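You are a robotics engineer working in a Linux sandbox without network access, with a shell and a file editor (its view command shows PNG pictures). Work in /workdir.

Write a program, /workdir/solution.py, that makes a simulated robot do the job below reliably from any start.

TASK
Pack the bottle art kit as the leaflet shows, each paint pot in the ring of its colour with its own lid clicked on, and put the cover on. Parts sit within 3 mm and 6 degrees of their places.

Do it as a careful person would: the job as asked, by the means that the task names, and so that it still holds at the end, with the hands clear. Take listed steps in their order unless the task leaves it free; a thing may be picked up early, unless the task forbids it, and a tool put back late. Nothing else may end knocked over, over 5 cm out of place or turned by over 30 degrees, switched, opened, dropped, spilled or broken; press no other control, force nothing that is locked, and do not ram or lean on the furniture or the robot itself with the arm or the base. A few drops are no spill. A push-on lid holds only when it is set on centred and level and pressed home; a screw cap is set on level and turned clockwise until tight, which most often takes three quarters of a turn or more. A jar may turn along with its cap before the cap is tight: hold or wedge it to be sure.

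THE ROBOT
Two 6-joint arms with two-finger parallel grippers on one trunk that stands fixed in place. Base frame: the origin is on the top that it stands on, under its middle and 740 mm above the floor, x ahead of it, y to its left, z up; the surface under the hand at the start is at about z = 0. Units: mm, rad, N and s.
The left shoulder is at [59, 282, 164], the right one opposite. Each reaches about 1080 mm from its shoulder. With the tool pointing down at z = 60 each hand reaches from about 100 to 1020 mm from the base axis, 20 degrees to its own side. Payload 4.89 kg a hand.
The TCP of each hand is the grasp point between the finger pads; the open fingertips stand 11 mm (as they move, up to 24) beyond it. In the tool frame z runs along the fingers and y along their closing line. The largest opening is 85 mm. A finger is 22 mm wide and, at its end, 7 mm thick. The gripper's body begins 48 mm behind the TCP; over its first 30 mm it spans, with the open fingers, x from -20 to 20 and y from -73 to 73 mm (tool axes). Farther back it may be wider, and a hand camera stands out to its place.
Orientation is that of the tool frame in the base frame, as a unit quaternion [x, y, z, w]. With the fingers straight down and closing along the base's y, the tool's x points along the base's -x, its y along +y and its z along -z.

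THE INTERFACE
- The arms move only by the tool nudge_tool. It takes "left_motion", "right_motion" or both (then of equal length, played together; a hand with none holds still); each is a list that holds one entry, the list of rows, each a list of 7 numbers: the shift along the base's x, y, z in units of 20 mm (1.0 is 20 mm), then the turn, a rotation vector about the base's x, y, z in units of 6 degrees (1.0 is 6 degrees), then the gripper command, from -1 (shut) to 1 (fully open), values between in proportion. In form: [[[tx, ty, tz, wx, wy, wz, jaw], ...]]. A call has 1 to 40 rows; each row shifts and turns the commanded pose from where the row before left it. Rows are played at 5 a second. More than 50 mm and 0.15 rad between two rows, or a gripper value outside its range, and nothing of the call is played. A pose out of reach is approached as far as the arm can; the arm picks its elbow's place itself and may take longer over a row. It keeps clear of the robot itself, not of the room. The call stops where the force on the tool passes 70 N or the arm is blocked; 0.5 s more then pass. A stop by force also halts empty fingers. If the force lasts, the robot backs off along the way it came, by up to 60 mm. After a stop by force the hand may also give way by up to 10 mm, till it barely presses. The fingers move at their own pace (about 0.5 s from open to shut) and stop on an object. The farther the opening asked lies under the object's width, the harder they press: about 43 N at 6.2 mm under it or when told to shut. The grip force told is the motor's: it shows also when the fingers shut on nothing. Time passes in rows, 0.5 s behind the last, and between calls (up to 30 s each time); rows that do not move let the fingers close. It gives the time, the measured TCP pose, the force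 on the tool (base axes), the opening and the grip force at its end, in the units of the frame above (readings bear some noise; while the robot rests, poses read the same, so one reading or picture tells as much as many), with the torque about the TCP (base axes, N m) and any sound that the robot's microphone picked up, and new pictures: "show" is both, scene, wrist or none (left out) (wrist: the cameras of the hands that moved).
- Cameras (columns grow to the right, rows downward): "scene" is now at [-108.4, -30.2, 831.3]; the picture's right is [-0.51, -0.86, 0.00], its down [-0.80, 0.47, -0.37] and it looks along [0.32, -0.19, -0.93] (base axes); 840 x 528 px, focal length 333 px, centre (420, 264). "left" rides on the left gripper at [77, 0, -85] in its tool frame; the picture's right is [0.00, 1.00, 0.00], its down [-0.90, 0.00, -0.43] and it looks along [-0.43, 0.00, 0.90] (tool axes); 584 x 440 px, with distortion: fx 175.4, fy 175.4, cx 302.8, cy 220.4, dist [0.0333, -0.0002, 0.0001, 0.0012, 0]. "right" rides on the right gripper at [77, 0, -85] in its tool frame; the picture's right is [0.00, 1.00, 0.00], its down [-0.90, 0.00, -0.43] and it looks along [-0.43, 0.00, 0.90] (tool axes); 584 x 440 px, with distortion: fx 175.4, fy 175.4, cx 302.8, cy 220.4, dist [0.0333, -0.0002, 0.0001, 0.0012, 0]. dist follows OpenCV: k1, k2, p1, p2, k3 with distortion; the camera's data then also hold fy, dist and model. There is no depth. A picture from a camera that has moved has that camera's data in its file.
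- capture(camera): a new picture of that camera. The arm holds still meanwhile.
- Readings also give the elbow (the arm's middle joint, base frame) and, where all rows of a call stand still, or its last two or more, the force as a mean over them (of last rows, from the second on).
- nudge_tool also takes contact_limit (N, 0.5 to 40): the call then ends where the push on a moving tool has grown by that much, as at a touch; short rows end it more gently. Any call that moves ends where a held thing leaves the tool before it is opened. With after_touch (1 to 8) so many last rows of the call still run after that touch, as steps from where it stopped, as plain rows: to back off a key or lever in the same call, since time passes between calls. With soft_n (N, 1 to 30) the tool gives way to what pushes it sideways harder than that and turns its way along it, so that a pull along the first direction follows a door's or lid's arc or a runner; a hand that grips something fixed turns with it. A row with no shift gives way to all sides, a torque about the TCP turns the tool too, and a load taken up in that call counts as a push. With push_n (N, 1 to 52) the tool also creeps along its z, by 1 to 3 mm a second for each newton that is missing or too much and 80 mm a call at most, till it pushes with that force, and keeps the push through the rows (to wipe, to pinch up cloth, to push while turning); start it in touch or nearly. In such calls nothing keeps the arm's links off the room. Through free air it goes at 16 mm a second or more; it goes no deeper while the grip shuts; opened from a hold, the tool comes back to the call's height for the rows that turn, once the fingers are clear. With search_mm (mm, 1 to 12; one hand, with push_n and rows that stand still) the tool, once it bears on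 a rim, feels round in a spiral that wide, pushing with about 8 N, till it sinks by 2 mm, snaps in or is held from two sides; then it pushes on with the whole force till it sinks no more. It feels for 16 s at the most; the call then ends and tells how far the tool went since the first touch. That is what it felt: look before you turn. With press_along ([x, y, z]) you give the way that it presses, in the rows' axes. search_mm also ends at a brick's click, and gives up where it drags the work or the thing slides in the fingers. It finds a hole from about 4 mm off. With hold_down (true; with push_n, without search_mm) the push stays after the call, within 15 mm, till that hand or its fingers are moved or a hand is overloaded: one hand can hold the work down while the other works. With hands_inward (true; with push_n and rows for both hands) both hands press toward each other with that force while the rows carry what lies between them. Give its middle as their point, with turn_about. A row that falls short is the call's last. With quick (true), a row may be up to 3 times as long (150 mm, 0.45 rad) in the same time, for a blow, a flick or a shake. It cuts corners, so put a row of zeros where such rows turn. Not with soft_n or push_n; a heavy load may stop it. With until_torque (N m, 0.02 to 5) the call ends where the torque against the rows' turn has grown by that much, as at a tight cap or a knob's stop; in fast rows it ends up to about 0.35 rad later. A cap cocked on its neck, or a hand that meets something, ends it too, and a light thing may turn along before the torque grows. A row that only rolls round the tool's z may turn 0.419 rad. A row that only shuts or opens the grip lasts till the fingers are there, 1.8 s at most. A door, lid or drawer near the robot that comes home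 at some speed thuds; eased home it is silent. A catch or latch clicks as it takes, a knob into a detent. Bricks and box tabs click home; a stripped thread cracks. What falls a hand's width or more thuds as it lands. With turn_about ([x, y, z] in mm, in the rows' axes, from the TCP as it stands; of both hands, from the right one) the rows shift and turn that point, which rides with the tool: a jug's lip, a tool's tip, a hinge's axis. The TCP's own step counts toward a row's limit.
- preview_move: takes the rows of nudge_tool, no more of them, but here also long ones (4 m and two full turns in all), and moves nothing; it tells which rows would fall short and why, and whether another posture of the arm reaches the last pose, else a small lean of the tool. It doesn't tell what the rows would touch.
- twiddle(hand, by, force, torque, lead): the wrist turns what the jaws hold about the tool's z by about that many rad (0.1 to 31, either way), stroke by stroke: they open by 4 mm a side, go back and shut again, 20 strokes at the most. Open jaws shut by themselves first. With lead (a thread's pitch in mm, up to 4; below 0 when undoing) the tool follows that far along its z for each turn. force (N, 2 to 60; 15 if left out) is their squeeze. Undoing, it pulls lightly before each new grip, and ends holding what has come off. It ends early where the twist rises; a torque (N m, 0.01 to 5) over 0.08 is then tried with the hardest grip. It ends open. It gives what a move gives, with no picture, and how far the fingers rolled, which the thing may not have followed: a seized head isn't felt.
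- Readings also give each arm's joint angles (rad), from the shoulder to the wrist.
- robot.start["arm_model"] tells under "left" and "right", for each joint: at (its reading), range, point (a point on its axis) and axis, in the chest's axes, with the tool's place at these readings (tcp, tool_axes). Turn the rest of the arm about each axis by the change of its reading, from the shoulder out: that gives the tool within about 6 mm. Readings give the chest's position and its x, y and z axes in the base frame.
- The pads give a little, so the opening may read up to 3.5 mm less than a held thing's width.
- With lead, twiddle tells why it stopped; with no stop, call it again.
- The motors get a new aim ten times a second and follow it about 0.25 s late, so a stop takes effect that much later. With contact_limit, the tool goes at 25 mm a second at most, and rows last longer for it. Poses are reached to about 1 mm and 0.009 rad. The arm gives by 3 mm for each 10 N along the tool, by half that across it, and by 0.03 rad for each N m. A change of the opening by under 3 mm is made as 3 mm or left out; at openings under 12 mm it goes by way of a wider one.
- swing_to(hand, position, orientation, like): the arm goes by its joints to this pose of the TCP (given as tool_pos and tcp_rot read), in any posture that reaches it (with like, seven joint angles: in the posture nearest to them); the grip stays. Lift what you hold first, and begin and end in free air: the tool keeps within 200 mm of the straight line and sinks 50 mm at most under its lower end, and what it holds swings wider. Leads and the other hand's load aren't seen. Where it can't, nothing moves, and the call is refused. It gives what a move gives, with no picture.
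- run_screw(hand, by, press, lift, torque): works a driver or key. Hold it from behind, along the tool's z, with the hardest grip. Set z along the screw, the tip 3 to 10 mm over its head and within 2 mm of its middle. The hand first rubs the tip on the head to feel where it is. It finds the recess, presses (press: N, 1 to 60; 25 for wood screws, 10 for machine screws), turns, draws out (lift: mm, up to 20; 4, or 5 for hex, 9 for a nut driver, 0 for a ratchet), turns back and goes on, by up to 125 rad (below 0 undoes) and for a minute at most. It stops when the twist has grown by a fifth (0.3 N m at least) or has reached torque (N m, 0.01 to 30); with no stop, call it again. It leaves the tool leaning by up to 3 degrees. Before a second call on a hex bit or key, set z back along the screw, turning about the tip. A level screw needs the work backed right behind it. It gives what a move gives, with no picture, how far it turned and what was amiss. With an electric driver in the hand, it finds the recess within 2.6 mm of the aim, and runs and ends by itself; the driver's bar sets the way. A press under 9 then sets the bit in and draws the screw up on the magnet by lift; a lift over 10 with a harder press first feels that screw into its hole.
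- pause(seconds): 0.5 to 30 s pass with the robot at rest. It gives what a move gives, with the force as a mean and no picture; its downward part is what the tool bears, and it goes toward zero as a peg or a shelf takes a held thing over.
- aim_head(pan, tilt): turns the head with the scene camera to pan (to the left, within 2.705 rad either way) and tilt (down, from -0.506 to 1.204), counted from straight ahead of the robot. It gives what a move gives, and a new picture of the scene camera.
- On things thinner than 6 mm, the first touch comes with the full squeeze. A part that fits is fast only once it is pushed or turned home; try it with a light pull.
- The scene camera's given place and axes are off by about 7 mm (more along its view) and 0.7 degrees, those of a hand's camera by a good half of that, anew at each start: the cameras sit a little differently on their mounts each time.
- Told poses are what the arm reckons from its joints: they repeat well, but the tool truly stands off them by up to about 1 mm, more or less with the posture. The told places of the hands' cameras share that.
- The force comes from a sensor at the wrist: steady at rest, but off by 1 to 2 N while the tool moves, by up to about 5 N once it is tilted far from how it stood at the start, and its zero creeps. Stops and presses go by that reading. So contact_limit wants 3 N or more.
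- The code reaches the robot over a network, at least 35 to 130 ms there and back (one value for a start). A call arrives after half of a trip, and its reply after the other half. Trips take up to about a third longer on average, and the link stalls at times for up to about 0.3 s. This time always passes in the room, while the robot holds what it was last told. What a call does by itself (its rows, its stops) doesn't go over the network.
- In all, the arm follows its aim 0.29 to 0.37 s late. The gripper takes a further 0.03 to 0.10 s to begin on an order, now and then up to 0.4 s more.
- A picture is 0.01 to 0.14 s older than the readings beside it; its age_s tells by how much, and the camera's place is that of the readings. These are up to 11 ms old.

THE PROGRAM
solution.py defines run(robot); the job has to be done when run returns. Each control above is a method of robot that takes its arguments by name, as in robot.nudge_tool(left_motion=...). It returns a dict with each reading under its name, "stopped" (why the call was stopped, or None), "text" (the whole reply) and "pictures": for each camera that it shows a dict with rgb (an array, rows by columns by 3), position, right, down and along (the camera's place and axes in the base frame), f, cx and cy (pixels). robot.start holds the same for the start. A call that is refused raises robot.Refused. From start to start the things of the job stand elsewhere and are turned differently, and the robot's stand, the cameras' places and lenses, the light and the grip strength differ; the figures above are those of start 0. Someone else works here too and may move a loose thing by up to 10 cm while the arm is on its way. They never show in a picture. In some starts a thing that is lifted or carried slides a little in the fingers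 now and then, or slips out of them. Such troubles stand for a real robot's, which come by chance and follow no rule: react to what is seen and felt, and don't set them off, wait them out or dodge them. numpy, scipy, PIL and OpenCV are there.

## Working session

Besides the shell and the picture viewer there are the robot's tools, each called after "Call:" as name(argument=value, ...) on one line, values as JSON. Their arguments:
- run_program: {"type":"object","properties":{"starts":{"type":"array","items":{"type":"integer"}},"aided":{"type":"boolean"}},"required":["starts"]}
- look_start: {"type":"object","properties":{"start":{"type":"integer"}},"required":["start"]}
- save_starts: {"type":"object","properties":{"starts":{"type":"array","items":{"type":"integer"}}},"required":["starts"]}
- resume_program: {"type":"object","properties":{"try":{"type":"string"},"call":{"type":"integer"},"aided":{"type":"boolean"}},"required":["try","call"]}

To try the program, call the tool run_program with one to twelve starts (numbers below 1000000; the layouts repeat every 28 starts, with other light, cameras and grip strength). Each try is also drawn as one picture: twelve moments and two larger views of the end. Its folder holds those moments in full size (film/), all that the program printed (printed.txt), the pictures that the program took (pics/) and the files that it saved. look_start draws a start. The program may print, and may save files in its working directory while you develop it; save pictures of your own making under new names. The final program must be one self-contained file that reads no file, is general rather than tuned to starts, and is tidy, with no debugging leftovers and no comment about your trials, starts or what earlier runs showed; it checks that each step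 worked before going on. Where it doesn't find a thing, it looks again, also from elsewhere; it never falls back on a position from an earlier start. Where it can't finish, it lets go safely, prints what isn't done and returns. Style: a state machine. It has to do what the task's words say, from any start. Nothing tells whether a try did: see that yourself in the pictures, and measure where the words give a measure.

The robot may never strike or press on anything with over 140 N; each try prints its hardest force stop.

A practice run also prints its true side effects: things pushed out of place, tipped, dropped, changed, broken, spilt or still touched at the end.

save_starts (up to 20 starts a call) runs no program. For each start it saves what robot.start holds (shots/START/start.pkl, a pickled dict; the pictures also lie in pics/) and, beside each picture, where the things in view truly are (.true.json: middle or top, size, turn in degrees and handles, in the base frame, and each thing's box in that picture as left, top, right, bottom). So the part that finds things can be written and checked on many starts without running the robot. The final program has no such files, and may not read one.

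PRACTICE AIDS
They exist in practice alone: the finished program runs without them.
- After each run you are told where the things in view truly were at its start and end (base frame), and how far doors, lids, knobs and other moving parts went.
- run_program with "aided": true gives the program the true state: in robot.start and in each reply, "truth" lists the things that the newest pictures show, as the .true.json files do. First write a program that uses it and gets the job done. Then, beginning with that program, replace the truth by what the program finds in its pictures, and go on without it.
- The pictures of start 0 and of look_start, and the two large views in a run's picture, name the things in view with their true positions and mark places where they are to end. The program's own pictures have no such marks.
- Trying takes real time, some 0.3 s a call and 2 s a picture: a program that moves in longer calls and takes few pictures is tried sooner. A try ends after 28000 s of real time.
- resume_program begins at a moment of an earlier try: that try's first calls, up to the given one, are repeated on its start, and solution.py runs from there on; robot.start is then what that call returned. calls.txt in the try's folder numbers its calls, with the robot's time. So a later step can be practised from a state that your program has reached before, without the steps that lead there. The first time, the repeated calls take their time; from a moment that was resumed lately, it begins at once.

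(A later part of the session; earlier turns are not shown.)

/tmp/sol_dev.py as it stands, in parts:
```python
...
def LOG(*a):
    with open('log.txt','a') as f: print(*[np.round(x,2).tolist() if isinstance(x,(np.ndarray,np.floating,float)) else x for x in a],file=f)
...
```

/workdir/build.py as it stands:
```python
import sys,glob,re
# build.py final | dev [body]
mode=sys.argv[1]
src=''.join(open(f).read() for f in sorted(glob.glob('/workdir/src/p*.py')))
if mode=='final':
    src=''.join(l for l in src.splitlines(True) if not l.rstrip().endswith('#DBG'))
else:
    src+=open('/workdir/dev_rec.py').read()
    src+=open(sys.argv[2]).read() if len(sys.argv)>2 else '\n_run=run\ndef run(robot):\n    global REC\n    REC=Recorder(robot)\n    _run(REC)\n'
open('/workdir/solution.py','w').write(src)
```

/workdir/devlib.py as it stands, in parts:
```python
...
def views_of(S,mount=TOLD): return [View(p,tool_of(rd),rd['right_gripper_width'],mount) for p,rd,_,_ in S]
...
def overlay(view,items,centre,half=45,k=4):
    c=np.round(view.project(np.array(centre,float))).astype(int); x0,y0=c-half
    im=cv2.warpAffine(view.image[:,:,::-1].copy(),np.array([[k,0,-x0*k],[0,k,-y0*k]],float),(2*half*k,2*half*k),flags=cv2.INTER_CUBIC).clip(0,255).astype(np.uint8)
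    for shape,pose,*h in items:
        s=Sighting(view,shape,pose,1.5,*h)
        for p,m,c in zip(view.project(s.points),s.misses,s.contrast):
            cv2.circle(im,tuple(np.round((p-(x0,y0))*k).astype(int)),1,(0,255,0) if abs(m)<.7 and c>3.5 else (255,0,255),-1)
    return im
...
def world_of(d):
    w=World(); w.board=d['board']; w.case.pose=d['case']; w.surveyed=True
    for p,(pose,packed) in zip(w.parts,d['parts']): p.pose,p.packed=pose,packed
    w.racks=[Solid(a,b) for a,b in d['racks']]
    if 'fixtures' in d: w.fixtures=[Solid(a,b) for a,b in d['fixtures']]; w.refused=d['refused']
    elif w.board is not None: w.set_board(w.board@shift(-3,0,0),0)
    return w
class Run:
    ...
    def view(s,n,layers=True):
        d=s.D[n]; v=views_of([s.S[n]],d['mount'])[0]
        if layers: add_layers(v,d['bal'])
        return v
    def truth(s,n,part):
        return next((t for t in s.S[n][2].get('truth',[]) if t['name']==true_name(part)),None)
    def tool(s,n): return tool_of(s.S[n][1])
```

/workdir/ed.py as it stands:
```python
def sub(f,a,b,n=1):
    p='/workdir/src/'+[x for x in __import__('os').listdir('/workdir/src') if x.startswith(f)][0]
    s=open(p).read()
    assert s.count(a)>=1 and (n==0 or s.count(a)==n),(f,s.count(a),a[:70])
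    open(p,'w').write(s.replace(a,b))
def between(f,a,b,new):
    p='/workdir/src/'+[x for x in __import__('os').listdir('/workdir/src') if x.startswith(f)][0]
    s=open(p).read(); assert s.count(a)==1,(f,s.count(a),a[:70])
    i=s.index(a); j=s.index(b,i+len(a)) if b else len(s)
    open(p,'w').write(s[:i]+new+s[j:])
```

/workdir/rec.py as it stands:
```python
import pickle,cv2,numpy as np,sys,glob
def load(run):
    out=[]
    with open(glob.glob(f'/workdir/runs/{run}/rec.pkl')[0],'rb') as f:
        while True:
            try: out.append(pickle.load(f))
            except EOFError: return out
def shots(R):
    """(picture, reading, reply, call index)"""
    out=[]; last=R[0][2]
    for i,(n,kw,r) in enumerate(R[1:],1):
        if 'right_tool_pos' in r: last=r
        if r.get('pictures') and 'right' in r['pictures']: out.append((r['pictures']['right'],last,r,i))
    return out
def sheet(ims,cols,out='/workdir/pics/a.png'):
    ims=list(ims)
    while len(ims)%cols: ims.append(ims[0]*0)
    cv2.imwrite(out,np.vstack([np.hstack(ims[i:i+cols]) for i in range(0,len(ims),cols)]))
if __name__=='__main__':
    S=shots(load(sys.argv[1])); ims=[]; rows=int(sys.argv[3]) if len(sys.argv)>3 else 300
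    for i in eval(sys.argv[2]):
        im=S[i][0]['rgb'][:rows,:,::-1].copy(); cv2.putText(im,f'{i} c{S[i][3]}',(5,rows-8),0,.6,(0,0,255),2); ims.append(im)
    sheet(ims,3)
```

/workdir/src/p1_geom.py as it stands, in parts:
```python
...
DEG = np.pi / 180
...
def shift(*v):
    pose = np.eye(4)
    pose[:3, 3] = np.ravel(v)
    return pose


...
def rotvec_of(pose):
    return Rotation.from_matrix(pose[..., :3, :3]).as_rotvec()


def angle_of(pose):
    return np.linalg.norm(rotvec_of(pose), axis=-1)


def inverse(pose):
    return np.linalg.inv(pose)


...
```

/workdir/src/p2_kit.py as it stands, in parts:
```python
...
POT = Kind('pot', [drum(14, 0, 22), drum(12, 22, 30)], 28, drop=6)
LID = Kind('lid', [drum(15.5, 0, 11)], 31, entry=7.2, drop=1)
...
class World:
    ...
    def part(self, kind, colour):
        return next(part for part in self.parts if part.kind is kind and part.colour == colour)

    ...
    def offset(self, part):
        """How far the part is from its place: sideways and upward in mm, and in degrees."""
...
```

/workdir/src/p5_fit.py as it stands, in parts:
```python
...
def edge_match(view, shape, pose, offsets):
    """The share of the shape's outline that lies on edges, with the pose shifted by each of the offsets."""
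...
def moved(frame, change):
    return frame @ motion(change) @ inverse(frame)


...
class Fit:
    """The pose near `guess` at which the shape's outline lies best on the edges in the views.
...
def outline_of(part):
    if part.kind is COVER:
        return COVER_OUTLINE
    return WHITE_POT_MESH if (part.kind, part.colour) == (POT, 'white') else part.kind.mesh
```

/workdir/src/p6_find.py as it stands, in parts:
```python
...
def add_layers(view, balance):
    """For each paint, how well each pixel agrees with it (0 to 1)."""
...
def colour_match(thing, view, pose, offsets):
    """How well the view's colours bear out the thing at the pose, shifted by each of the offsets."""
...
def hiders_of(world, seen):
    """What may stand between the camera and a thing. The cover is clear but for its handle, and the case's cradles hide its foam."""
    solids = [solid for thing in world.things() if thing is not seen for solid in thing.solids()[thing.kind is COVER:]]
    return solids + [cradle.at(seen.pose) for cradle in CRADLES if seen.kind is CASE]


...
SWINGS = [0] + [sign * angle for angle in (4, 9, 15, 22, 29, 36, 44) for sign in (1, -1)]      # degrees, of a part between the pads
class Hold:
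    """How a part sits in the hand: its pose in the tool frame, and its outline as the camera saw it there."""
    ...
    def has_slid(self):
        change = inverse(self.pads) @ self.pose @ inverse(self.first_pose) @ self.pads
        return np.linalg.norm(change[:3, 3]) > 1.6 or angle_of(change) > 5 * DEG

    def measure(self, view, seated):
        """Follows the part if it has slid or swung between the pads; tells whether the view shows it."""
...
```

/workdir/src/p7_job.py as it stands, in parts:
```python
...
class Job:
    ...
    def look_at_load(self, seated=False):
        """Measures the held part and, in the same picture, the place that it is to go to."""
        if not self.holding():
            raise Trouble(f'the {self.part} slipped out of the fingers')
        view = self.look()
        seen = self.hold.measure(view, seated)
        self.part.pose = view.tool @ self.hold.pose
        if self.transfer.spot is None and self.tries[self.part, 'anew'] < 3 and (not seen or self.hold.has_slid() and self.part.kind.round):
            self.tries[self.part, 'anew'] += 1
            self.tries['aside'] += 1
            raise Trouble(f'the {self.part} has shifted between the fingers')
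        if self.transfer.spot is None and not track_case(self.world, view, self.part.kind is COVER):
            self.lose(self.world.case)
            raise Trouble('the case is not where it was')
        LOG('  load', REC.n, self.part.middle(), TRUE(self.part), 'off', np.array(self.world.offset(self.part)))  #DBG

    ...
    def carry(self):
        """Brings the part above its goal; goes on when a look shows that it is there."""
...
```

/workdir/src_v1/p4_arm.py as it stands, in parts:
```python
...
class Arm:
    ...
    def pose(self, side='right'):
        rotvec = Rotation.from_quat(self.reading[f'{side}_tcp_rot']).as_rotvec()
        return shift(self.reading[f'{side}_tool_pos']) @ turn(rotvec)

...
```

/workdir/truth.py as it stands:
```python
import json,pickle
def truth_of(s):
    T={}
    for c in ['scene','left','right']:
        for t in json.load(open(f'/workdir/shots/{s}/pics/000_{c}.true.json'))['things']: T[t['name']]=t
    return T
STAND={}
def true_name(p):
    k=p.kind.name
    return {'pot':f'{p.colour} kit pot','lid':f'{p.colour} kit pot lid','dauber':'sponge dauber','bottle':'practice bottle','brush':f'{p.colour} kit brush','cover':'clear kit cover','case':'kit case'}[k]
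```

```bash
cd /workdir && grep -h -B3 "has shifted\|has moved in" runs/03[01]_*/log.txt | grep -v "^  hold\|^  look" | cut -c1-190
```

```text
  grip 151 28.1 [-0.29, -0.07, -0.12] [-0.4, 1.2, 1.1]
  call 153 [291.3, 86.9, 98.5] F [-0.4, 0.9, 0.3] w 14.5 stopped in row 13 (right hand): the held thing left the tool; the commanded pose is now th []
SETBACK 153 the load has moved in the fingers
--
  grip 317 9.9 [-0.4, -0.51, -0.22] [-0.2, -0.5, 1.4]
  held 0.19 45.74 | loose 0.82 [3.27, -0.02, -1.93, -0.01, -29.08, -0.04] SLID
SETBACK 320 the orange brush has shifted between the fingers
--
  grip 74 28.0 [-0.33, 0.57, -0.43] [0.5, -0.2, 1.0]
  call 76 [310.8, 115.8, 98.8] F [0.4, 0.3, 0.2] w 14.4 stopped in row 8 (right hand): the held thing left the tool; the commanded pose is now the []
SETBACK 76 the load has moved in the fingers
--
  case 0.96 303.6 [-0.35, -0.04, 0.11, 0.03, 0.22, -0.03]
  load 170 [155.08, -205.65, 48.17] T[155, -206, 49] y-80 t6 off [0.44, 16.19, 0.18]
  held 0.44 23.96 | loose 0.95 [-12.03, -0.05, 10.92, 0.01, 0.0, 0.06] SLID
SETBACK 172 the white pot has shifted between the fingers
--
  grip 130 31.3 [0.52, 0.15, -0.58] [-0.1, -0.2, 0.5]
  call 132 [421.4, 93.4, 105.6] F [0.4, 0.0, -0.1] w 16.8 stopped in row 4 (right hand): the held thing left the tool; the commanded pose is now the []
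SETBACK 132 the load has moved in the fingers
--
  grip 146 31.3 [0.58, 0.57, -0.38] [0.3, -0.3, 0.7]
  held 0.17 51.39 | loose 0.99 [-0.44, 0.0, -1.85, -0.0, 0.08, 0.0] SLID
SETBACK 149 the blue lid has shifted between the fingers
--
  load 114 [265.83, -220.83, 57.91] T[266, -221, 58] y39 t1 off [0.6, 11.49, 0.25]
  call 115 [266.1, -220.1, 67.2] F [0.0, 1.0, 1.6] w 31.2 stopped in row 12 (right hand): the force on the tool changed by as much as was asked; the []
  held 0.49 50.15 | loose 0.77 [12.32, -0.13, -9.36, -0.04, -21.93, -0.16] SLID
SETBACK 116 the yellow lid has shifted between the fingers
--
  grip 90 31.1 [0.07, 0.31, -0.25] [-0.3, 0.4, 0.2]
  call 92 [404.8, 90.4, 105.4] F [0.0, 0.6, -0.1] w 17.1 stopped in row 11 (right hand): the held thing left the tool; the commanded pose is now th []
SETBACK 92 the load has moved in the fingers
--
  grip 239 31.1 [-0.29, 0.12, -0.35] [-0.4, 0.5, 0.1]
  held 0.39 49.1 | loose 0.94 [0.02, 0.01, -2.86, 0.0, -0.38, -0.0] SLID
SETBACK 242 the black lid has shifted between the fingers
--
  grip 84 27.6 [-0.25, 0.18, 0.55] [-0.1, -0.1, 0.9]
  held 0.68 91.39 | loose 0.93 [-0.13, -0.0, 2.43, -0.0, -0.62, -0.0] SLID
SETBACK 87 the blue pot has shifted between the fingers
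--
  grip 98 27.6 [0.39, -0.17, 0.07] [-0.2, 0.6, -0.1]
  held 0.57 89.58 | loose 0.93 [0.54, -0.06, 1.51, -0.02, -0.69, -0.0] SLID
SETBACK 101 the blue pot has shifted between the fingers
--
  case 0.98 196.63 [-0.14, 0.15, -0.1, -0.08, -0.02, -0.0]
  load 207 [115.84, -188.22, 69.29] T[116, -188, 68] y-101 t4 off [1.2, 39.67, 0.12]
  held 0.35 46.0 | loose 0.83 [0.77, 0.09, 1.55, -0.01, -0.52, 0.0] SLID
SETBACK 209 the white pot has shifted between the fingers
```

```bash
cd /workdir && grep -A14 "white pot has shifted" runs/030_start126/log.txt | cut -c1-170; cat > t44.py <<'E'
from devlib import *
ims=[]
for run,ns,k,c in (('030_start126',(170,172),POT,'white'),('031_start130',(114,116),LID,'yellow')):
    r=Run(run)
    for n in ns:
        w=world_of(r.D[n]); p=w.part(k,c); v=r.view(n); pose=v.tool@r.D[n]['held']
        print(n,carry(pose,k.middle),r.truth(n,p) and r.truth(n,p)['centre'])
        ims.append(overlay(v,[(outline_of(p),pose)],carry(pose,k.middle),half=55,k=4))
cv2.imwrite('pics/a.png',np.hstack(ims))
E
python3 t44.py; cat runs/0[23]*/log.txt | grep "SLID" | awk '{print $2,$6,$7,$8,$9,$10,$11,$12}' | tr -d '[],' | awk '{d=sqrt($3*$3+$5*$5); if (d>5 || $7>10 || $7<-10) print}' 
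```

```text
SETBACK 172 the white pot has shifted between the fingers
  held 0.69 42.99 | loose 0.83 [8.54, 0.01, -8.91, 0.0, 4.52, -0.0] 
  load 175 [315.86, -103.55, 64.32] T[308, -108, 78] y-48 t0 off [190.97, 14.15, 6.42]
  check 179 True 0.76 54.29 [-1.44, -0.81, -0.0, -0.0, -0.0, 0.0] [178.66, -25.0, 6.4] T[308, -107, 24] y-48 t0 T[164, -158, 26] y88 t6
CHOOSE white pot 179 310 [178.66, -25.0, 6.4]
  plan white pot cost 2.5 lean [15.0] open 46 spot None
  look 181 True 0.8 57.08 [-0.19, 0.01, 0.0] [307.49, -106.61, 24.0] T[308, -107, 24] y-48 t0
  hold 0.75 40.94 [0.41, 0.01, 0.12, 0.0, 0.04, 0.0]
  grip 184 27.7 [-0.29, -0.41, -0.36] [-0.5, 1.6, 1.2]
  held 0.81 42.04 | loose 0.81 [0.01, 0.03, -0.03, -0.0, 0.03, -0.0] 
  case 0.97 282.97 [-0.03, 0.11, -0.29, -0.05, -0.07, 0.09]
  load 187 [152.02, -205.55, 71.34] T[152, -206, 71] y-80 t7 off [0.37, 39.91, 0.27]
  held 0.87 42.04 | loose 0.87 [0.03, 0.01, -0.03, -0.0, 0.03, -0.0] 
  case 0.93 304.88 [0.07, 0.38, 0.41, -0.07, 0.06, 0.01]
  load 189 [155.43, -204.94, 47.74] T[156, -205, 48] y-80 t7 off [0.85, 15.61, 0.2]
170 [ 155.08 -205.65   48.17] [155.0, -206.0, 49.0]
172 [ 156.08 -204.85   35.27] [156.0, -205.0, 36.0]
114 [ 265.83 -220.83   57.91] [266.0, -221.0, 58.0]
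116 [ 266.08 -220.06   47.41] [266.0, -220.0, 47.0]
0.13 0.91 6.91 0.01 1.34 -0.02 4.39 0.21
0.35 0.9 -3.27 -0.05 5.51 0.0 8.77 0.03
0.25 0.78 -5.87 0.1 -0.82 -0.02 -17.32 -0.19
0.53 0.89 7.06 -0.05 2.2 -0.0 -15.54 0.09
0.68 1.0 -0.26 0.04 5.23 -0.01 -6.97 -0.15
0.73 0.93 1.85 0.0 0.69 -0.0 -21.94 -0.0
0.63 0.91 -4.81 0.02 9.88 -0.0 21.28 -0.01
0.21 0.9 -1.19 -0.0 5.41 -0.0 -1.03 0.0
0.6 0.94 -3.33 -0.06 7.93 0.0 2.85 -0.05
0.55 0.94 -5.17 0.02 6.88 -0.0 -0.06 -0.01
0.69 1.0 -3.07 -0.02 5.03 0.0 -0.1 0.02
0.07 0.88 0.03 -0.02 6.96 0.0 -0.05 0.06
0.12 0.91 -0.08 -0.0 5.94 0.01 -0.1 0.21
0.56 0.81 -8.27 -0.03 10.52 0.0 0.13 0.05
0.43 0.95 -10.0 -0.01 9.55 0.0 8.8 0.0
0.43 0.87 -2.64 -0.02 2.85 0.01 -28.89 0.02
0.26 0.69 -7.51 0.01 2.98 -0.0 -0.48 -0.01
0.68 0.91 -4.87 0.03 12.45 -0.01 -28.97 -0.02
0.61 0.87 2.13 0.04 0.46 -0.0 -22.21 0.01
0.54 0.93 -7.78 -0.02 7.78 0.01 -29.08 0.02
0.55 0.77 2.04 0.02 -9.09 -0.0 28.94 -0.0
0.57 0.86 6.45 -0.01 -6.85 -0.0 0.16 -0.02
0.58 0.84 -3.72 -0.01 6.81 -0.0 0.03 0.05
0.53 0.93 -3.16 0.03 3.92 -0.0 -0.37 0.05
0.56 0.86 -1.5 -0.04 4.87 0.01 4.52 0.04
0.17 0.85 4.5 0.11 -7.6 0.07 -14.83 0.69
0.16 0.77 -5.13 0.01 7.93 0.0 0.72 -0.08
0.55 0.92 -1.74 -0.05 7.75 0.01 0.12 0.02
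0.38 0.76 2.84 -0.01 -5.04 0.0 -0.32 -0.0
0.19 0.82 3.27 -0.02 -1.93 -0.01 -29.08 -0.04
0.44 0.95 -12.03 -0.05 10.92 0.01 0.0 0.06
0.49 0.77 12.32 -0.13 -9.36 -0.04 -21.93 -0.16
```

View /workdir/pics/a.png

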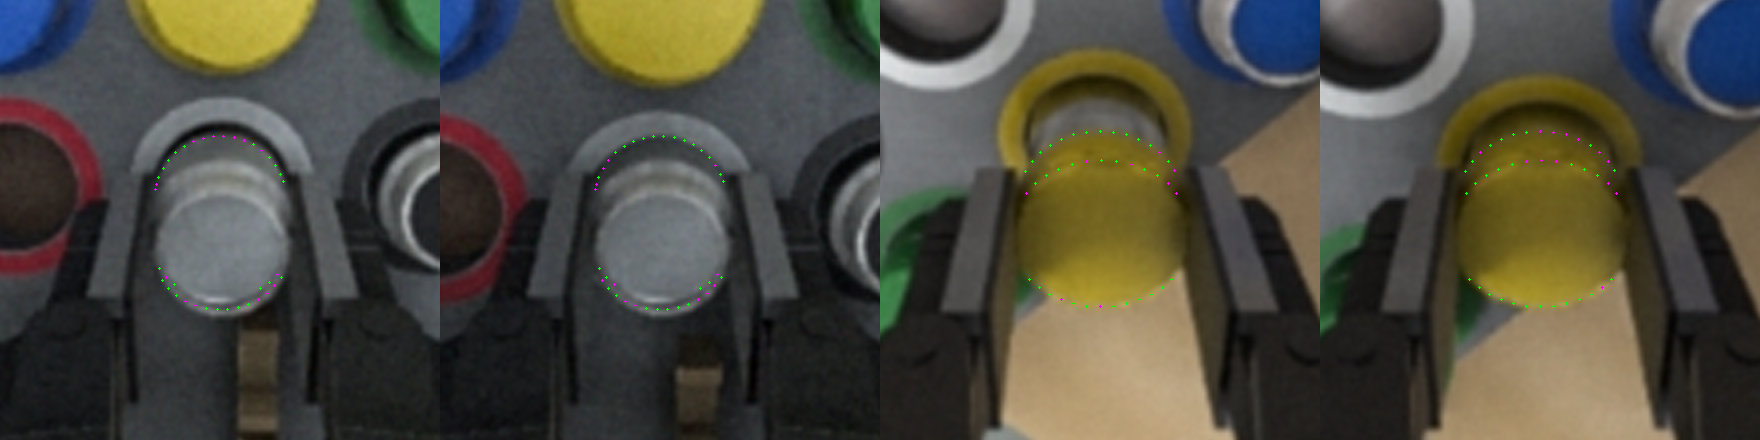

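```bash
cd /workdir && cat > t45.py <<'E'
from devlib import *
import sys,pickle
k,m=int(sys.argv[1]),int(sys.argv[2])
runs=sorted(os.path.basename(r) for p in sys.argv[3:] for r in glob.glob(f'runs/{p}*'))[k::m]
out=[]
for run in runs:
    r=Run(run); ns=sorted(r.D); H=None
    for i,n in enumerate(ns):
        d=r.D[n]
        if d['state']=='grasp' and i+1<len(ns) and r.D[ns[i+1]]['held'] is not None and r.D[ns[i+1]]['state']=='look_at_load':
            w=world_of(d); p=w.parts[d['part']]; v=r.view(n)
            H=Hold(w,p,p.kind.width,v,r.D[ns[i+1]]['held']); t=r.truth(n,p)
            base=None if t is None else carry(inverse(v.tool),np.array(t['centre'],float))-carry(H.pose,p.kind.middle)
        elif d['state']=='look_at_load' and H is not None:
            w=world_of(d); p=w.parts[d['part']]; H.world,H.part=w,p; v=r.view(n); t=r.truth(n,p)
            p.pose=v.tool@H.pose; s,u,_=w.offset(p); seated=s<5 and u<p.kind.entry+2
            before=H.pose; H.measure(v,seated); firm,slid=H.dbg
            frame=v.tool@H.pads; ch=inverse(frame)@slid.pose@inverse(v.tool@before)@frame
            tr=None if t is None or base is None else carry(inverse(v.tool),np.array(t['centre'],float))-base
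            e0=None if tr is None else tr-carry(before,p.kind.middle); e1=None if tr is None else tr-carry(inverse(v.tool)@slid.pose,p.kind.middle)
            if slid.support>firm.support+0.1 or (e0 is not None and np.linalg.norm(e0)>2.2):
                print(run[4:],n,str(p),'S'*seated,'%.2f %.2f'%(firm.support,slid.support),ch[[0,2],3].round(1),round(rotvec_of(ch)[1]/DEG),'errfirm',None if e0 is None else e0[[0,2]].round(1),'errslid',None if e1 is None else e1[[0,2]].round(1),flush=True)
            if e1 is not None and np.linalg.norm(e1)>np.linalg.norm(e0)+1.5: H.pose=before
        elif d['state']!='look_at_load': H=None
E
(python3 t45.py 0 2 027 028 029 030 031 > a.txt 2>&1 &  python3 t45.py 1 2 027 028 029 030 031 > b.txt 2>&1; wait); cat a.txt b.txt | awk '{ if ($5=="S") {f=$6;s=$7} else {f=$5;s=$6}; if (s>f+0.18 || s<=f+0.1) print }' | cut -c1-130
```

```text
Traceback (most recent call last):
  File "/workdir/t45.py", line 22, in <module>
    print(run[4:],n,str(p),'S'*seated,'%.2f %.2f'%(firm.support,slid.support),ch[[0,2],3].round(1),round(rotvec_of(ch)[1]/DEG),'er
                           ~~~^~~~~~~
TypeError: can't multiply sequence by non-int of type 'numpy.bool'
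Traceback (most recent call last):
  File "/workdir/t45.py", line 22, in <module>
    print(run[4:],n,str(p),'S'*seated,'%.2f %.2f'%(firm.support,slid.support),ch[[0,2],3].round(1),round(rotvec_of(ch)[1]/DEG),'er
                           ~~~^~~~~~~
TypeError: can't multiply sequence by non-int of type 'numpy.bool'
```

```bash
cd /workdir && sed -i "s/'S'\*seated/'S' if seated else '-'/" t45.py; (python3 t45.py 0 2 027 028 029 030 031 > a.txt 2>&1 &  python3 t45.py 1 2 027 028 029 030 031 > b.txt 2>&1; wait); cat a.txt b.txt | awk '{ f=$6;s=$7; if (s>f+0.18 || s<=f+0.1) print }' | cut -c1-130
```

```text
start33 239 yellow lid - 0.62 0.83 [-3.7  6.8] 0 errfirm [ 0.3 -0.8] errslid [ 4.  -7.6]
start43 438 orange brush - 0.53 0.93 [-3.2  3.9] 0 errfirm [ 0.2 -2. ] errslid [ 3.3 -6. ]
start43 440 orange brush - 0.37 0.97 [-3.2  3.9] 0 errfirm [-0.  -2.3] errslid [ 3.1 -6.3]
start53 108 yellow pot - 0.57 0.85 [-1.4  4.8] 5 errfirm [-0.3  1. ] errslid [ 0.9 -3.8]
start60 170 black pot - 0.72 0.92 [1. 0.] 5 errfirm [0.3 0.1] errslid [-0.9  0.1]
start60 361 purple brush - 0.18 0.84 [ 5.2 -5.8] -15 errfirm [-0.   3.3] errslid [-3.  2.]
start62 63 yellow pot - 0.70 0.90 [ 2.4 -2.4] 1 errfirm [-0.2 -0.1] errslid [-2.6  2.4]
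start62 278 sponge dauber - 0.17 0.80 [-3.   2.6] 10 errfirm [-0.  1.] errslid [ 2.7 -3.4]
start62 280 sponge dauber - 0.16 0.80 [-3.   2.6] 10 errfirm [-0.2  0.8] errslid [ 2.6 -3.5]
start62 383 purple brush - 0.72 0.99 [-0.  -1.5] 4 errfirm [0.  0.5] errslid [0.  1.6]
start62 617 clear cover S 0.42 0.83 [-1.1  2.9] 0 errfirm [2.2 0.4] errslid [ 3.2 -2.5]
start64 130 yellow lid - 0.71 0.94 [-0.5  1.6] 1 errfirm [-0.1 -0.6] errslid [ 0.3 -2.2]
start64 132 yellow lid - 0.65 0.87 [-1.5  3. ] 1 errfirm [-0.5 -0.2] errslid [ 1.  -3.2]
start64 267 black lid - 0.09 0.87 [1.3 1.1] 0 errfirm None errslid None
start64 269 black lid - 0.71 0.95 [-1.8  1.9] 0 errfirm None errslid None
start64 537 white lid - 0.34 0.62 [-1.1  0.2] 0 errfirm None errslid None
start64 539 white lid S 0.38 0.76 [ 2.9 -5.1] 0 errfirm None errslid None
start66 149 yellow lid - 0.41 0.98 [-0.4 -1.7] -1 errfirm [ 0.6 -3.5] errslid [ 1.  -1.8]
start120 84 yellow pot - 0.70 0.90 [ 1.2 -0.2] 3 errfirm [0.1 0.1] errslid [-1.3  0.3]
start124 320 orange brush - 0.19 0.83 [ 3.2 -2. ] -29 errfirm [ 0.7 -2.4] errslid [-3.5  2.2]
start126 172 white pot S 0.48 0.94 [-12.   10.9] 0 errfirm [ 0.1 -0.6] errslid [ 12.2 -11.5]
start130 116 yellow lid S 0.45 0.75 [11.1 -9.7] -9 errfirm [ 0.1 -0.2] errslid [-10.6   9.5]
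start130 150 blue lid - 0.70 0.90 [-0.9  0.6] 0 errfirm [-0.6 -0.7] errslid [ 0.4 -1.2]
start134 169 black pot S 0.95 0.95 [-0.1  0.1] 0 errfirm [ 1.6 -0. ] errslid [ 1.7 -0.1]
start134 348 clear cover - 0.14 0.95 [-2.   2.9] 0 errfirm [0.4 0.1] errslid [ 2.5 -2.8]
start134 350 clear cover - 0.14 0.95 [-1.9  2.5] 0 errfirm [0.4 0.1] errslid [ 2.1 -2.4]
start134 352 clear cover - 0.46 0.95 [-1.8  2.4] 0 errfirm [0.  0.2] errslid [ 1.8 -2.2]
start134 354 clear cover - 0.53 0.94 [-1.8  2.4] 0 errfirm [ 0.1 -0.3] errslid [ 1.8 -2.7]
start134 356 clear cover - 0.52 0.95 [-0.8  0.7] 1 errfirm [-0.4 -0.1] errslid [-0.2 -0.6]
start59 62 yellow pot - 0.69 0.93 [ 0.9 -1.4] -3 errfirm [0.6 0.2] errslid [-0.2  1.6]
start59 78 yellow pot - 0.71 0.90 [ 2.3 -2.1] 2 errfirm [0.4 0.3] errslid [-1.9  2.3]
start61 179 white pot - 0.50 0.91 [-0.   1.5] -1 errfirm [-0.7  0.5] errslid [-0.6 -1. ]
start63 108 green lid - 0.46 0.93 [-0.1 -2. ] -1 errfirm [-0.1 -2.4] errslid [ 0.  -0.4]
start63 163 blue lid - 0.27 0.97 [-0.1 -2.9] 0 errfirm [ 0.3 -4. ] errslid [ 0.3 -1.1]
start63 213 white pot - 0.55 0.92 [-1.7  7.8] 0 errfirm [-0.   4.5] errslid [ 1.7 -3.2]
start63 216 white pot - 0.97 0.97 [ 0. -0.] 0 errfirm [ 2.  -4.3] errslid [ 2.  -4.3]
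start63 556 clear cover - 0.56 0.76 [-0.6  3.4] -4 errfirm [0.1 1.8] errslid [ 2.8 -1.4]
start63 558 clear cover S 0.77 0.77 [ 0. -0.] 0 errfirm [ 2.6 -1. ] errslid [ 2.6 -1. ]
start63 560 clear cover S 0.57 0.57 [-0. -0.] 0 errfirm [ 1.7 -1.6] errslid [ 1.7 -1.6]
start129 149 blue lid - 0.17 0.99 [-0.4 -1.8] 0 errfirm [ 0.3 -2.7] errslid [ 0.8 -0.9]
start131 242 black lid - 0.45 0.94 [ 0.  -2.9] 0 errfirm None errslid None
start131 278 white lid - 0.74 0.84 [ 0.6 -0.6] 0 errfirm None errslid None
start131 381 clear cover - 0.44 0.96 [0.1 2.3] 0 errfirm [-0.1  2.7] errslid [-0.2  0.4]
start135 87 blue pot - 0.68 0.93 [-0.1  2.4] -1 errfirm [0.2 2.3] errslid [ 0.4 -0.1]
start135 101 blue pot - 0.57 0.93 [0.5 1.5] -1 errfirm [-0.7  2.9] errslid [-1.2  1.4]
start135 209 white pot - 0.37 0.91 [0.9 1.4] -1 errfirm [-0.7  5.1] errslid [-1.5  3.7]
start135 212 white pot - 0.88 0.88 [0.1 0. ] 0 errfirm [-2.2  3.6] errslid [-2.3  3.5]
start135 381 clear cover - 0.56 0.90 [-0.2  0.1] -3 errfirm [-1.7  0.4] errslid [-0.2  0.3]
```

```bash
cd /workdir && cat > t46.py <<'E'
# cache hold sequences that need the slide search
from devlib import *
import sys,pickle
k,m=int(sys.argv[1]),int(sys.argv[2])
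runs=sorted(os.path.basename(r) for p in sys.argv[3:] for r in glob.glob(f'runs/{p}*'))[k::m]
f=open(f'slides{k}.pkl','wb')
for run in runs:
    try: r=Run(run)
    except Exception as e: continue
    ns=sorted(r.D); seq=None
    def flush():
        if seq and seq['hot']:
            for s in seq['steps']: s['shot']=(s['shot'][0],s['shot'][1],None,None)
            pickle.dump(seq,f)
    for i,n in enumerate(ns):
        d=r.D[n]
        if d['state']!='look_at_load': flush(); seq=None
        if d['state']=='grasp' and i+1<len(ns) and r.D[ns[i+1]]['held'] is not None and r.D[ns[i+1]]['state']=='look_at_load':
            w=world_of(d); p=w.parts[d['part']]; v=r.view(n,False); g=r.D[ns[i+1]]['held']
            H=Hold(w,p,p.kind.width,v,g); t=r.truth(n,p)
            seq=dict(run=run,guess=g,hot=False,steps=[dict(n=n,d=d,shot=r.S[n],t=t)])
        elif d['state']=='look_at_load' and seq:
            w=world_of(d); p=w.parts[d['part']]; v=r.view(n,False)
            firm=Fit(H.outline,v.tool@H.pose,[v],v.tool@H.pads,(0.3,0.2,0.3,0.1,0.3,0.3),hiders_of(w,p),(1.5,1.5))
            seq['hot']|=firm.support<0.66
            seq['steps'].append(dict(n=n,d=d,shot=r.S[n],t=r.truth(n,p)))
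    flush()
E
(python3 t46.py 0 2 023 024 025 027 028 029 030 031 & python3 t46.py 1 2 023 024 025 027 028 029 030 031; wait); ls -la slides*.pkl; ls runs | cut -c1-3 | uniq -c | tr '\n' ' '
```

```text
-rw-r--r-- 1 agent agent 136021685 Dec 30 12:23 slides0.pkl
-rw-r--r-- 1 agent agent 119585779 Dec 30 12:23 slides1.pkl
      1 002       1 004       1 005       1 006       1 007       1 008       1 009       4 011      12 012       2 013       2 014       1 015      12 016       1 017       3 018       7 019       8 020       8 021       8 022       1 023       8 024       6 025       2 026       6 027       6 028       6 029       8 030       8 031 
```

```bash
cd /workdir && cat > t47.py <<'E'
from devlib import *
import sys,pickle,os
k=int(sys.argv[1]); XR=int(os.environ['XR']); XS=float(os.environ['XS']); PEN=float(os.environ.get('PEN',0))
def measure(self, view, seated):
    part, frame, pose = self.part, view.tool @ self.pads, view.tool @ self.pose
    hiders = hiders_of(self.world, part)
    firm = slid = Fit(self.outline, pose, [view], frame, (0.3, 0.2, 0.3, 0.1, 0.3, 0.3), hiders, (1.5, 1.5))
    merit=lambda fit: fit.support - 0.004 * angle_of(fit.pose @ inverse(pose)) / DEG
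    if firm.support < (0.5 if seated else 0.75):
        slides = np.array([x * frame[:3, 0] + z * frame[:3, 2] for x in range(-XR, XR+1) for z in range(-8, 13)])
        swung = [moved(frame, np.r_[0, 0, 0, 0, angle * DEG, 0]) @ pose for angle in SWINGS]
        scores = np.array([edge_match(view, self.outline, each, slides) + 0.3 * colour_match(part, view, each, slides) for each in swung])
        guesses = [shift(slides[row.argmax()]) @ each for row, each in zip(scores, swung)]
        guesses = [pose, guesses[0]] + [guesses[i] for i in np.argsort(-scores.max(1))[:2] if i]
        fits = [Fit(self.outline, guess, [view], frame, (XS, 0.2, 2, 0.2, 2, 0.6), hiders, (2.5, 2, 1.5, 1.5)) for guess in guesses]
        slid = max(fits, key=merit)
    self.dbg = firm, slid
    if slid.support > firm.support + 0.2:
        self.pose = inverse(view.tool) @ slid.pose
    return max(firm.support, slid.support) > 0.4
f=open(f'slides{k}.pkl','rb'); n_all=0
while True:
    try: seq=pickle.load(f)
    except EOFError: break
    for i,s in enumerate(seq['steps']):
        d=s['d']; w=world_of(d); p=w.parts[d['part']]; v=views_of([s['shot']],d['mount'])[0]; t=s['t']
        if t is None: break
        add_layers(v,d['bal']); tm=carry(inverse(v.tool),np.array(t['centre'],float))
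        if i==0: H=Hold(w,p,p.kind.width,v,seq['guess']); base=tm-carry(H.pose,p.kind.middle); continue
        H.world,H.part=w,p; p.pose=v.tool@H.pose; a,u,_=w.offset(p); seated=bool(a<5 and u<p.kind.entry+2)
        before=H.pose; seen=measure(H,v,seated); firm,slid=H.dbg
        true=tm-base-carry(H.first_pose,p.kind.middle); err=tm-base-carry(H.pose,p.kind.middle)
        print(seq['run'][:3]+seq['run'][9:],s['n'],str(p).replace(' ','_'),'S' if seated else '-','%.2f %.2f'%(firm.support,slid.support),int(seen),int(H.pose is not before),int(H.has_slid()),
              '%.1f %.1f %.1f %.1f'%(*true[[0,2]],*err[[0,2]]),round(rotvec_of(H.pose@inverse(H.first_pose))[1]/DEG))
E
cat > t48.sh <<'E'
export XR=$1 XS=$2; o=sl_$1_$2.txt
python3 t47.py 0 > a.txt 2>&1 & python3 t47.py 1 > b.txt 2>&1; wait; cat a.txt b.txt > $o
awk -v o=$o '{e=sqrt($12*$12+$13*$13); t=sqrt($10*$10+$11*$11); n++; if(e>2.2)b++; if(e>3.5)c++; if(!$7)u++; if($8)s++; if ($8&&t<1.3&&$14<5&&$14>-5)fs++} END{print o,"n",n,"err>2.2",b,">3.5",c,"unseen",u,"slid",s,"false",fs}' $o
E
time bash t48.sh 14 2; bash t48.sh 1 0.3; bash t48.sh 0 0.15
```

```text
sl_14_2.txt n 215 err>2.2 45 >3.5 35 unseen  slid 39 false 11
sl_1_0.3.txt n 215 err>2.2 19 >3.5 7 unseen  slid 32 false 8
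sl_0_0.15.txt n 215 err>2.2 19 >3.5 11 unseen  slid 31 false 8
real	0m20.820s
user	0m31.038s
sys	0m1.298s
```

```bash
cd /workdir && awk '{e=sqrt($12*$12+$13*$13); t=sqrt($10*$10+$11*$11); if(e>2.2|| $8) print}' sl_1_0.3.txt
```

```text
02432 347 clear_cover - 0.07 0.97 1 1 1 0.3 3.9 0.2 0.1 0
02436 292 sponge_dauber - 0.40 0.86 1 1 1 -0.1 2.7 -0.0 -0.3 0
02436 370 clear_cover - 0.07 0.89 1 1 1 0.3 7.2 0.3 0.2 0
02442 134 blue_lid - 0.62 0.93 1 1 1 -0.1 0.8 0.8 -1.3 1
02442 291 white_bottle - 0.70 0.96 1 1 0 -1.5 0.8 -0.3 1.3 -1
02442 341 clear_cover - 0.12 0.94 1 1 1 -0.5 6.0 -0.4 0.1 0
02553 79 yellow_pot - 0.58 0.81 1 1 1 0.4 -0.7 1.4 -2.6 3
02553 81 yellow_pot - 0.79 0.79 1 0 1 -0.2 -0.9 0.7 -2.9 3
02553 142 green_lid - 0.65 0.93 1 1 1 -0.4 0.7 0.7 -1.4 0
02553 255 yellow_lid - 0.41 0.87 1 1 1 0.9 0.2 0.1 2.5 14
02553 271 yellow_lid - 0.47 0.80 1 1 1 0.2 0.3 1.8 2.5 -15
02553 274 yellow_lid - 0.38 0.73 1 1 1 -0.0 0.2 1.2 7.7 20
02553 276 yellow_lid - 0.76 0.76 1 0 1 0.4 -0.6 1.7 6.9 20
02553 590 yellow_lid - 0.60 0.86 1 1 1 -0.1 0.2 0.0 -1.3 -22
02553 605 yellow_lid - 0.61 0.85 1 1 1 0.3 0.7 -0.7 0.8 -21
02861 179 white_pot - 0.50 0.91 1 1 0 -0.7 0.5 -0.7 -0.9 -1
02863 108 green_lid - 0.46 0.93 1 1 1 -0.1 -2.4 -0.0 -0.3 -1
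02863 163 blue_lid - 0.27 0.97 1 1 1 0.3 -4.0 0.3 -1.2 0
02863 213 white_pot - 0.55 0.95 1 1 1 -0.0 4.5 1.1 -0.9 7
02863 216 white_pot - 1.00 1.00 1 0 1 0.2 3.4 1.4 -2.0 7
02863 558 clear_cover - 0.59 0.72 1 0 0 -0.1 2.2 -0.1 2.2 0
031129 149 blue_lid - 0.17 0.99 1 1 0 0.3 -2.7 1.2 -1.4 0
031131 381 clear_cover - 0.44 0.95 1 1 1 -0.1 2.7 -0.1 0.3 0
031135 101 blue_pot - 0.57 0.88 1 1 1 -0.7 2.9 -0.8 0.8 -1
031135 209 white_pot - 0.37 0.86 1 1 1 -0.7 5.1 -0.8 2.7 0
031135 212 white_pot - 0.85 0.85 1 0 1 -1.3 5.0 -1.4 2.6 0
031135 383 clear_cover - 0.43 0.81 1 1 1 -1.6 0.7 7.9 -1.6 -22
031135 385 clear_cover - 0.64 0.74 1 0 1 -1.3 0.7 8.1 -1.6 -22
031135 387 clear_cover - 0.79 0.79 1 0 1 -2.0 0.4 7.5 -1.8 -22
02743 438 orange_brush - 0.53 0.89 1 1 0 0.2 -2.0 1.2 -1.4 1
02753 108 yellow_pot - 0.57 0.81 1 1 0 -0.3 1.0 -0.3 0.5 -2
02860 361 purple_brush - 0.18 0.80 1 1 1 -0.0 3.3 1.4 -4.9 -4
02862 278 sponge_dauber - 0.17 0.78 1 1 1 -0.0 1.0 0.7 -1.1 10
02862 617 clear_cover S 0.42 0.84 1 1 1 2.2 0.4 3.1 -2.3 0
02964 132 yellow_lid - 0.65 0.94 1 1 1 -0.5 -0.2 0.5 -2.4 1
02964 134 yellow_lid S 0.68 0.68 1 0 1 0.4 -0.9 1.4 -3.0 1
02966 149 yellow_lid - 0.41 0.98 1 1 1 0.6 -3.5 0.7 -1.3 0
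030124 320 orange_brush - 0.19 0.67 1 1 1 0.7 -2.4 1.0 1.9 -21
030126 172 white_pot S 0.48 0.82 1 1 1 0.1 -0.6 -0.9 2.2 0
030126 175 white_pot - 0.79 0.79 1 0 1 0.2 0.2 -0.8 2.9 0
031134 348 clear_cover - 0.14 0.98 1 1 0 0.4 0.1 -0.7 0.7 3
```

```bash
cd /workdir && python3 - <<'E'
s=open('t47.py').read()
s=s.replace("""    merit=lambda fit: fit.support - 0.004 * angle_of(fit.pose @ inverse(pose)) / DEG
""","""    def merit(fit):
        change=inverse(frame) @ fit.pose @ inverse(pose) @ frame
        return fit.support - float(os.environ.get('PA',0.004)) * angle_of(change) / DEG - PEN*abs(change[0,3])
""")
s=s.replace("+ 0.3 * colour_match(part, view, each, slides) for each","+ 0.3 * colour_match(part, view, each, slides) - PEN/2*np.abs(slides@frame[:3,0]) for each")
s=s.replace("if slid.support > firm.support + 0.2:","if merit(slid) > firm.support + float(os.environ.get('TH',0.2)):")
open('t47.py','w').write(s)
E
for a in "1 0.3 0 0.004 0.2" "2 0.5 0.04 0.004 0.15" "3 0.3 0.04 0.004 0.15" "3 0.3 0.04 0.007 0.15" "4 0.4 0.06 0.006 0.15" "2 0.3 0.06 0.006 0.17" "1 0.6 0.06 0.006 0.15"; do set -- $a; echo -n "$a: "; PEN=$3 PA=$4 TH=$5 bash t48.sh $1 $2; cp sl_$1_$2.txt "sl_${a// /_}.txt"; done
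```

```text
1 0.3 0 0.004 0.2: sl_1_0.3.txt n 215 err>2.2 19 >3.5 7 unseen  slid 31 false 9
2 0.5 0.04 0.004 0.15: sl_2_0.5.txt n 215 err>2.2 12 >3.5 4 unseen  slid 36 false 12
3 0.3 0.04 0.004 0.15: sl_3_0.3.txt n 215 err>2.2 13 >3.5 7 unseen  slid 33 false 10
3 0.3 0.04 0.007 0.15: sl_3_0.3.txt n 215 err>2.2 11 >3.5 5 unseen  slid 32 false 11
4 0.4 0.06 0.006 0.15: sl_4_0.4.txt n 215 err>2.2 9 >3.5 5 unseen  slid 32 false 11
2 0.3 0.06 0.006 0.17: sl_2_0.3.txt n 215 err>2.2 9 >3.5 5 unseen  slid 30 false 9
1 0.6 0.06 0.006 0.15: sl_1_0.6.txt n 215 err>2.2 14 >3.5 4 unseen  slid 32 false 10
```

```bash
cd /workdir && for f in sl_2_0.3_0.06_0.006_0.17.txt sl_2_0.5_0.04_0.004_0.15.txt; do echo $f; awk '{e=sqrt($12*$12+$13*$13); t=sqrt($10*$10+$11*$11); if(e>2.2|| ($8&&t<1.5)) print}' $f; done
```

```text
sl_2_0.3_0.06_0.006_0.17.txt
02442 134 blue_lid - 0.62 0.90 1 1 0 -0.1 0.8 -0.2 0.0 2
02553 142 green_lid - 0.65 0.93 1 1 1 -0.4 0.7 0.7 -1.4 0
02553 255 yellow_lid - 0.41 0.87 1 1 1 0.9 0.2 0.1 2.5 14
02553 271 yellow_lid - 0.47 0.72 1 1 0 0.2 0.3 0.2 -0.6 0
02553 276 yellow_lid - 0.16 0.61 1 1 1 0.4 -0.6 2.3 5.0 -36
02553 603 yellow_lid - 0.47 0.70 1 1 0 -0.0 0.5 0.1 1.5 -1
02861 179 white_pot - 0.50 0.91 1 1 0 -0.7 0.5 -0.7 -0.9 -1
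02863 558 clear_cover - 0.59 0.71 1 0 0 -0.1 2.2 -0.1 2.2 0
031135 209 white_pot - 0.37 0.86 1 1 1 -0.7 5.1 -0.8 2.7 0
031135 212 white_pot - 0.85 0.85 1 0 1 -1.3 5.0 -1.4 2.6 0
031135 383 clear_cover - 0.43 0.81 1 1 1 -1.6 0.7 7.9 -1.6 -22
031135 385 clear_cover - 0.64 0.89 1 0 1 -1.3 0.7 8.1 -1.6 -22
031135 387 clear_cover - 0.79 0.79 1 0 1 -2.0 0.4 7.5 -1.8 -22
02753 108 yellow_pot - 0.57 0.81 1 1 0 -0.3 1.0 -0.3 0.5 -2
02860 361 purple_brush - 0.18 0.80 1 1 1 -0.0 3.3 1.4 -4.9 -4
02862 278 sponge_dauber - 0.17 0.78 1 1 1 -0.0 1.0 0.7 -1.1 10
02964 130 yellow_lid - 0.71 0.90 1 1 0 -0.1 -0.6 -0.2 -1.5 3
030126 172 white_pot S 0.48 0.87 1 1 1 0.1 -0.6 0.2 1.0 0
031134 348 clear_cover - 0.14 0.98 1 1 0 0.4 0.1 -0.7 0.7 3
sl_2_0.5_0.04_0.004_0.15.txt
02442 134 blue_lid - 0.62 0.91 1 1 0 -0.1 0.8 -0.1 -0.0 2
02451 357 clear_cover - 0.66 0.84 1 1 0 -1.0 0.3 -0.1 -0.0 -1
02553 79 yellow_pot - 0.58 0.84 1 1 1 0.4 -0.7 1.4 -2.6 3
02553 81 yellow_pot - 0.79 0.79 1 0 1 -0.2 -0.9 0.7 -2.9 3
02553 142 green_lid - 0.65 0.93 1 1 1 -0.4 0.7 0.8 -1.5 0
02553 255 yellow_lid - 0.41 0.91 1 1 1 0.9 0.2 0.1 2.6 14
02553 271 yellow_lid - 0.47 0.80 1 1 1 0.2 0.3 0.8 4.0 -15
02553 274 yellow_lid - 0.47 0.73 1 0 1 -0.0 0.2 0.6 4.0 -15
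02553 276 yellow_lid - 0.41 0.79 1 1 1 0.4 -0.6 1.8 6.7 21
02553 603 yellow_lid - 0.47 0.70 1 1 0 -0.0 0.5 0.1 1.4 -1
02861 179 white_pot - 0.50 0.91 1 1 0 -0.7 0.5 -0.7 -0.9 -1
02863 556 clear_cover - 0.56 0.77 1 1 1 0.1 1.8 2.9 -1.7 -4
02863 558 clear_cover S 0.80 0.80 1 0 1 -0.1 2.2 2.7 -1.3 -4
02863 560 clear_cover S 0.50 0.65 1 1 1 -1.0 1.7 2.1 -1.6 -5
031135 209 white_pot - 0.37 0.86 1 1 1 -0.7 5.1 -0.9 2.9 0
031135 212 white_pot - 0.88 0.88 1 0 1 -1.3 5.0 -1.6 2.8 0
02753 108 yellow_pot - 0.57 0.81 1 1 0 -0.3 1.0 -0.4 0.6 -2
02860 62 yellow_pot - 0.63 0.79 1 1 1 -0.3 0.6 -0.6 -1.3 2
02860 361 purple_brush - 0.18 0.79 1 1 1 -0.0 3.3 1.3 -4.9 -4
02862 278 sponge_dauber - 0.17 0.78 1 1 1 -0.0 1.0 0.8 -1.2 10
02964 130 yellow_lid - 0.71 0.94 1 1 0 -0.1 -0.6 -0.2 -1.6 3
02968 249 white_pot - 0.58 0.76 1 1 0 -1.1 -0.4 -0.6 -2.0 -4
030126 172 white_pot S 0.48 0.87 1 1 0 0.1 -0.6 0.2 1.0 0
031134 348 clear_cover - 0.14 0.98 1 1 0 0.4 0.1 -0.5 0.5 2
```

```bash
cd /workdir && python3 - <<'E'
from ed import *
between('p6','''        hiders = hiders_of(self.world, part)
        firm = slid''',None,'''        hiders = hiders_of(self.world, part)

        def merit(fit):             # a shift across the fingers is unlikely, and looks much like one along them
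            change = inverse(frame) @ fit.pose @ inverse(pose) @ frame
            return fit.support - 0.005 * angle_of(change) / DEG - 0.05 * abs(change[0, 3])

        firm = slid = Fit(self.outline, pose, [view], frame, (0.3, 0.2, 0.3, 0.1, 0.3, 0.3), hiders, (1.5, 1.5))
        if firm.support < (0.5 if seated else 0.75):
            slides = np.array([x * frame[:3, 0] + z * frame[:3, 2] for x in range(-2, 3) for z in range(-8, 13)])
            swung = [moved(frame, np.r_[0, 0, 0, 0, angle * DEG, 0]) @ pose for angle in SWINGS if part.kind.round or abs(angle) < 10]
            scores = np.array([edge_match(view, self.outline, each, slides) + 0.3 * colour_match(part, view, each, slides) for each in swung])
            scores -= 0.025 * np.abs(slides @ frame[:3, 0])
            guesses = [shift(slides[row.argmax()]) @ each for row, each in zip(scores, swung)]
            guesses = [pose, guesses[0]] + [guesses[i] for i in np.argsort(-scores.max(1))[:2] if i]
            slid = max((Fit(self.outline, guess, [view], frame, (0.4, 0.2, 2, 0.2, 2, 0.6), hiders, (2.5, 2, 1.5, 1.5)) for guess in guesses), key=merit)
        self.dbg = firm, slid  #DBG
        LOG('  held', firm.support, firm.length, '| loose', slid.support, (lambda d: np.r_[d[:3, 3], rotvec_of(d) / DEG])(inverse(frame) @ slid.pose @ inverse(pose) @ frame), 'SLID' * int(merit(slid) > firm.support + 0.16))  #DBG
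        if merit(slid) > firm.support + 0.16:
            self.pose = inverse(view.tool) @ slid.pose
        return max(firm.support, slid.support) > 0.4
''')
sub('p7','''        if self.transfer.spot is None and self.tries[self.part, 'anew'] < 3 and (not seen or self.hold.has_slid() and self.part.kind.round):
''','''        doubtful = not seated and (not seen or self.hold.has_slid() and self.part.kind.round)
        if doubtful and self.transfer.spot is None and self.tries[self.part, 'anew'] < 3:
''')
s=open('t47.py').read().replace("seen=measure(H,v,seated)","seen=H.measure(v,seated)")
open('t47.py','w').write(s)
E
bash t48.sh 9 9;  awk '{e=sqrt($12*$12+$13*$13); t=sqrt($10*$10+$11*$11); if(e>2.2|| ($8&&t<1.5) || $3~/cover|bottle|brush/&&$8) print}' sl_9_9.txt
```

```text
sl_9_9.txt n 215 err>2.2 8 >3.5 4 unseen  slid 31 false 9
02432 347 clear_cover - 0.07 0.97 1 1 1 0.3 3.9 0.2 0.1 0
02436 370 clear_cover - 0.07 0.89 1 1 1 0.3 7.2 0.3 0.2 0
02442 134 blue_lid - 0.62 0.91 1 1 0 -0.1 0.8 -0.2 0.0 2
02442 291 white_bottle - 0.70 0.96 1 1 0 -1.5 0.8 -0.2 1.2 -1
02442 341 clear_cover - 0.12 0.93 1 1 1 -0.5 6.0 -0.4 0.1 0
02451 359 clear_cover - 0.60 0.80 1 1 0 -0.3 0.2 0.6 -0.3 0
02553 142 green_lid - 0.65 0.93 1 1 1 -0.4 0.7 0.8 -1.4 0
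02553 255 yellow_lid - 0.41 0.87 1 1 1 0.9 0.2 0.1 2.5 14
02553 271 yellow_lid - 0.47 0.80 1 1 1 0.2 0.3 0.8 4.0 -15
02553 274 yellow_lid - 0.55 0.73 1 0 1 -0.0 0.2 0.6 4.0 -15
02553 276 yellow_lid - 0.44 0.79 1 1 1 0.4 -0.6 1.8 6.7 21
02553 603 yellow_lid - 0.47 0.70 1 1 0 -0.0 0.5 0.1 1.5 -1
02861 179 white_pot - 0.50 0.91 1 1 0 -0.7 0.5 -0.7 -0.9 -1
02863 558 clear_cover - 0.59 0.71 1 0 0 -0.1 2.2 -0.1 2.2 0
031131 381 clear_cover - 0.44 0.95 1 1 1 -0.1 2.7 -0.1 0.3 0
031135 209 white_pot - 0.37 0.86 1 1 1 -0.7 5.1 -0.9 2.8 0
031135 212 white_pot - 0.88 0.88 1 0 1 -1.3 5.0 -1.5 2.7 0
031135 383 clear_cover - 0.43 0.65 1 1 0 -1.6 0.7 -0.7 1.0 -3
02743 438 orange_brush - 0.53 0.87 1 1 1 0.2 -2.0 0.1 0.2 3
02753 108 yellow_pot - 0.57 0.81 1 1 0 -0.3 1.0 -0.3 0.5 -2
02860 361 purple_brush - 0.18 0.77 1 1 1 -0.0 3.3 1.3 -4.9 -4
02862 278 sponge_dauber - 0.17 0.78 1 1 1 -0.0 1.0 0.8 -1.2 10
02862 617 clear_cover S 0.42 0.86 1 1 0 2.2 0.4 0.1 0.3 4
02964 130 yellow_lid - 0.71 0.90 1 1 0 -0.1 -0.6 -0.2 -1.6 3
030124 320 orange_brush - 0.19 0.73 1 1 1 0.7 -2.4 0.0 1.9 -23
030126 172 white_pot S 0.48 0.87 1 1 0 0.1 -0.6 0.2 1.0 0
031134 348 clear_cover - 0.14 0.98 1 1 0 0.4 0.1 -0.6 0.6 3
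```

```bash
cd /workdir && python3 build.py dev
```

```text
(no output)
```

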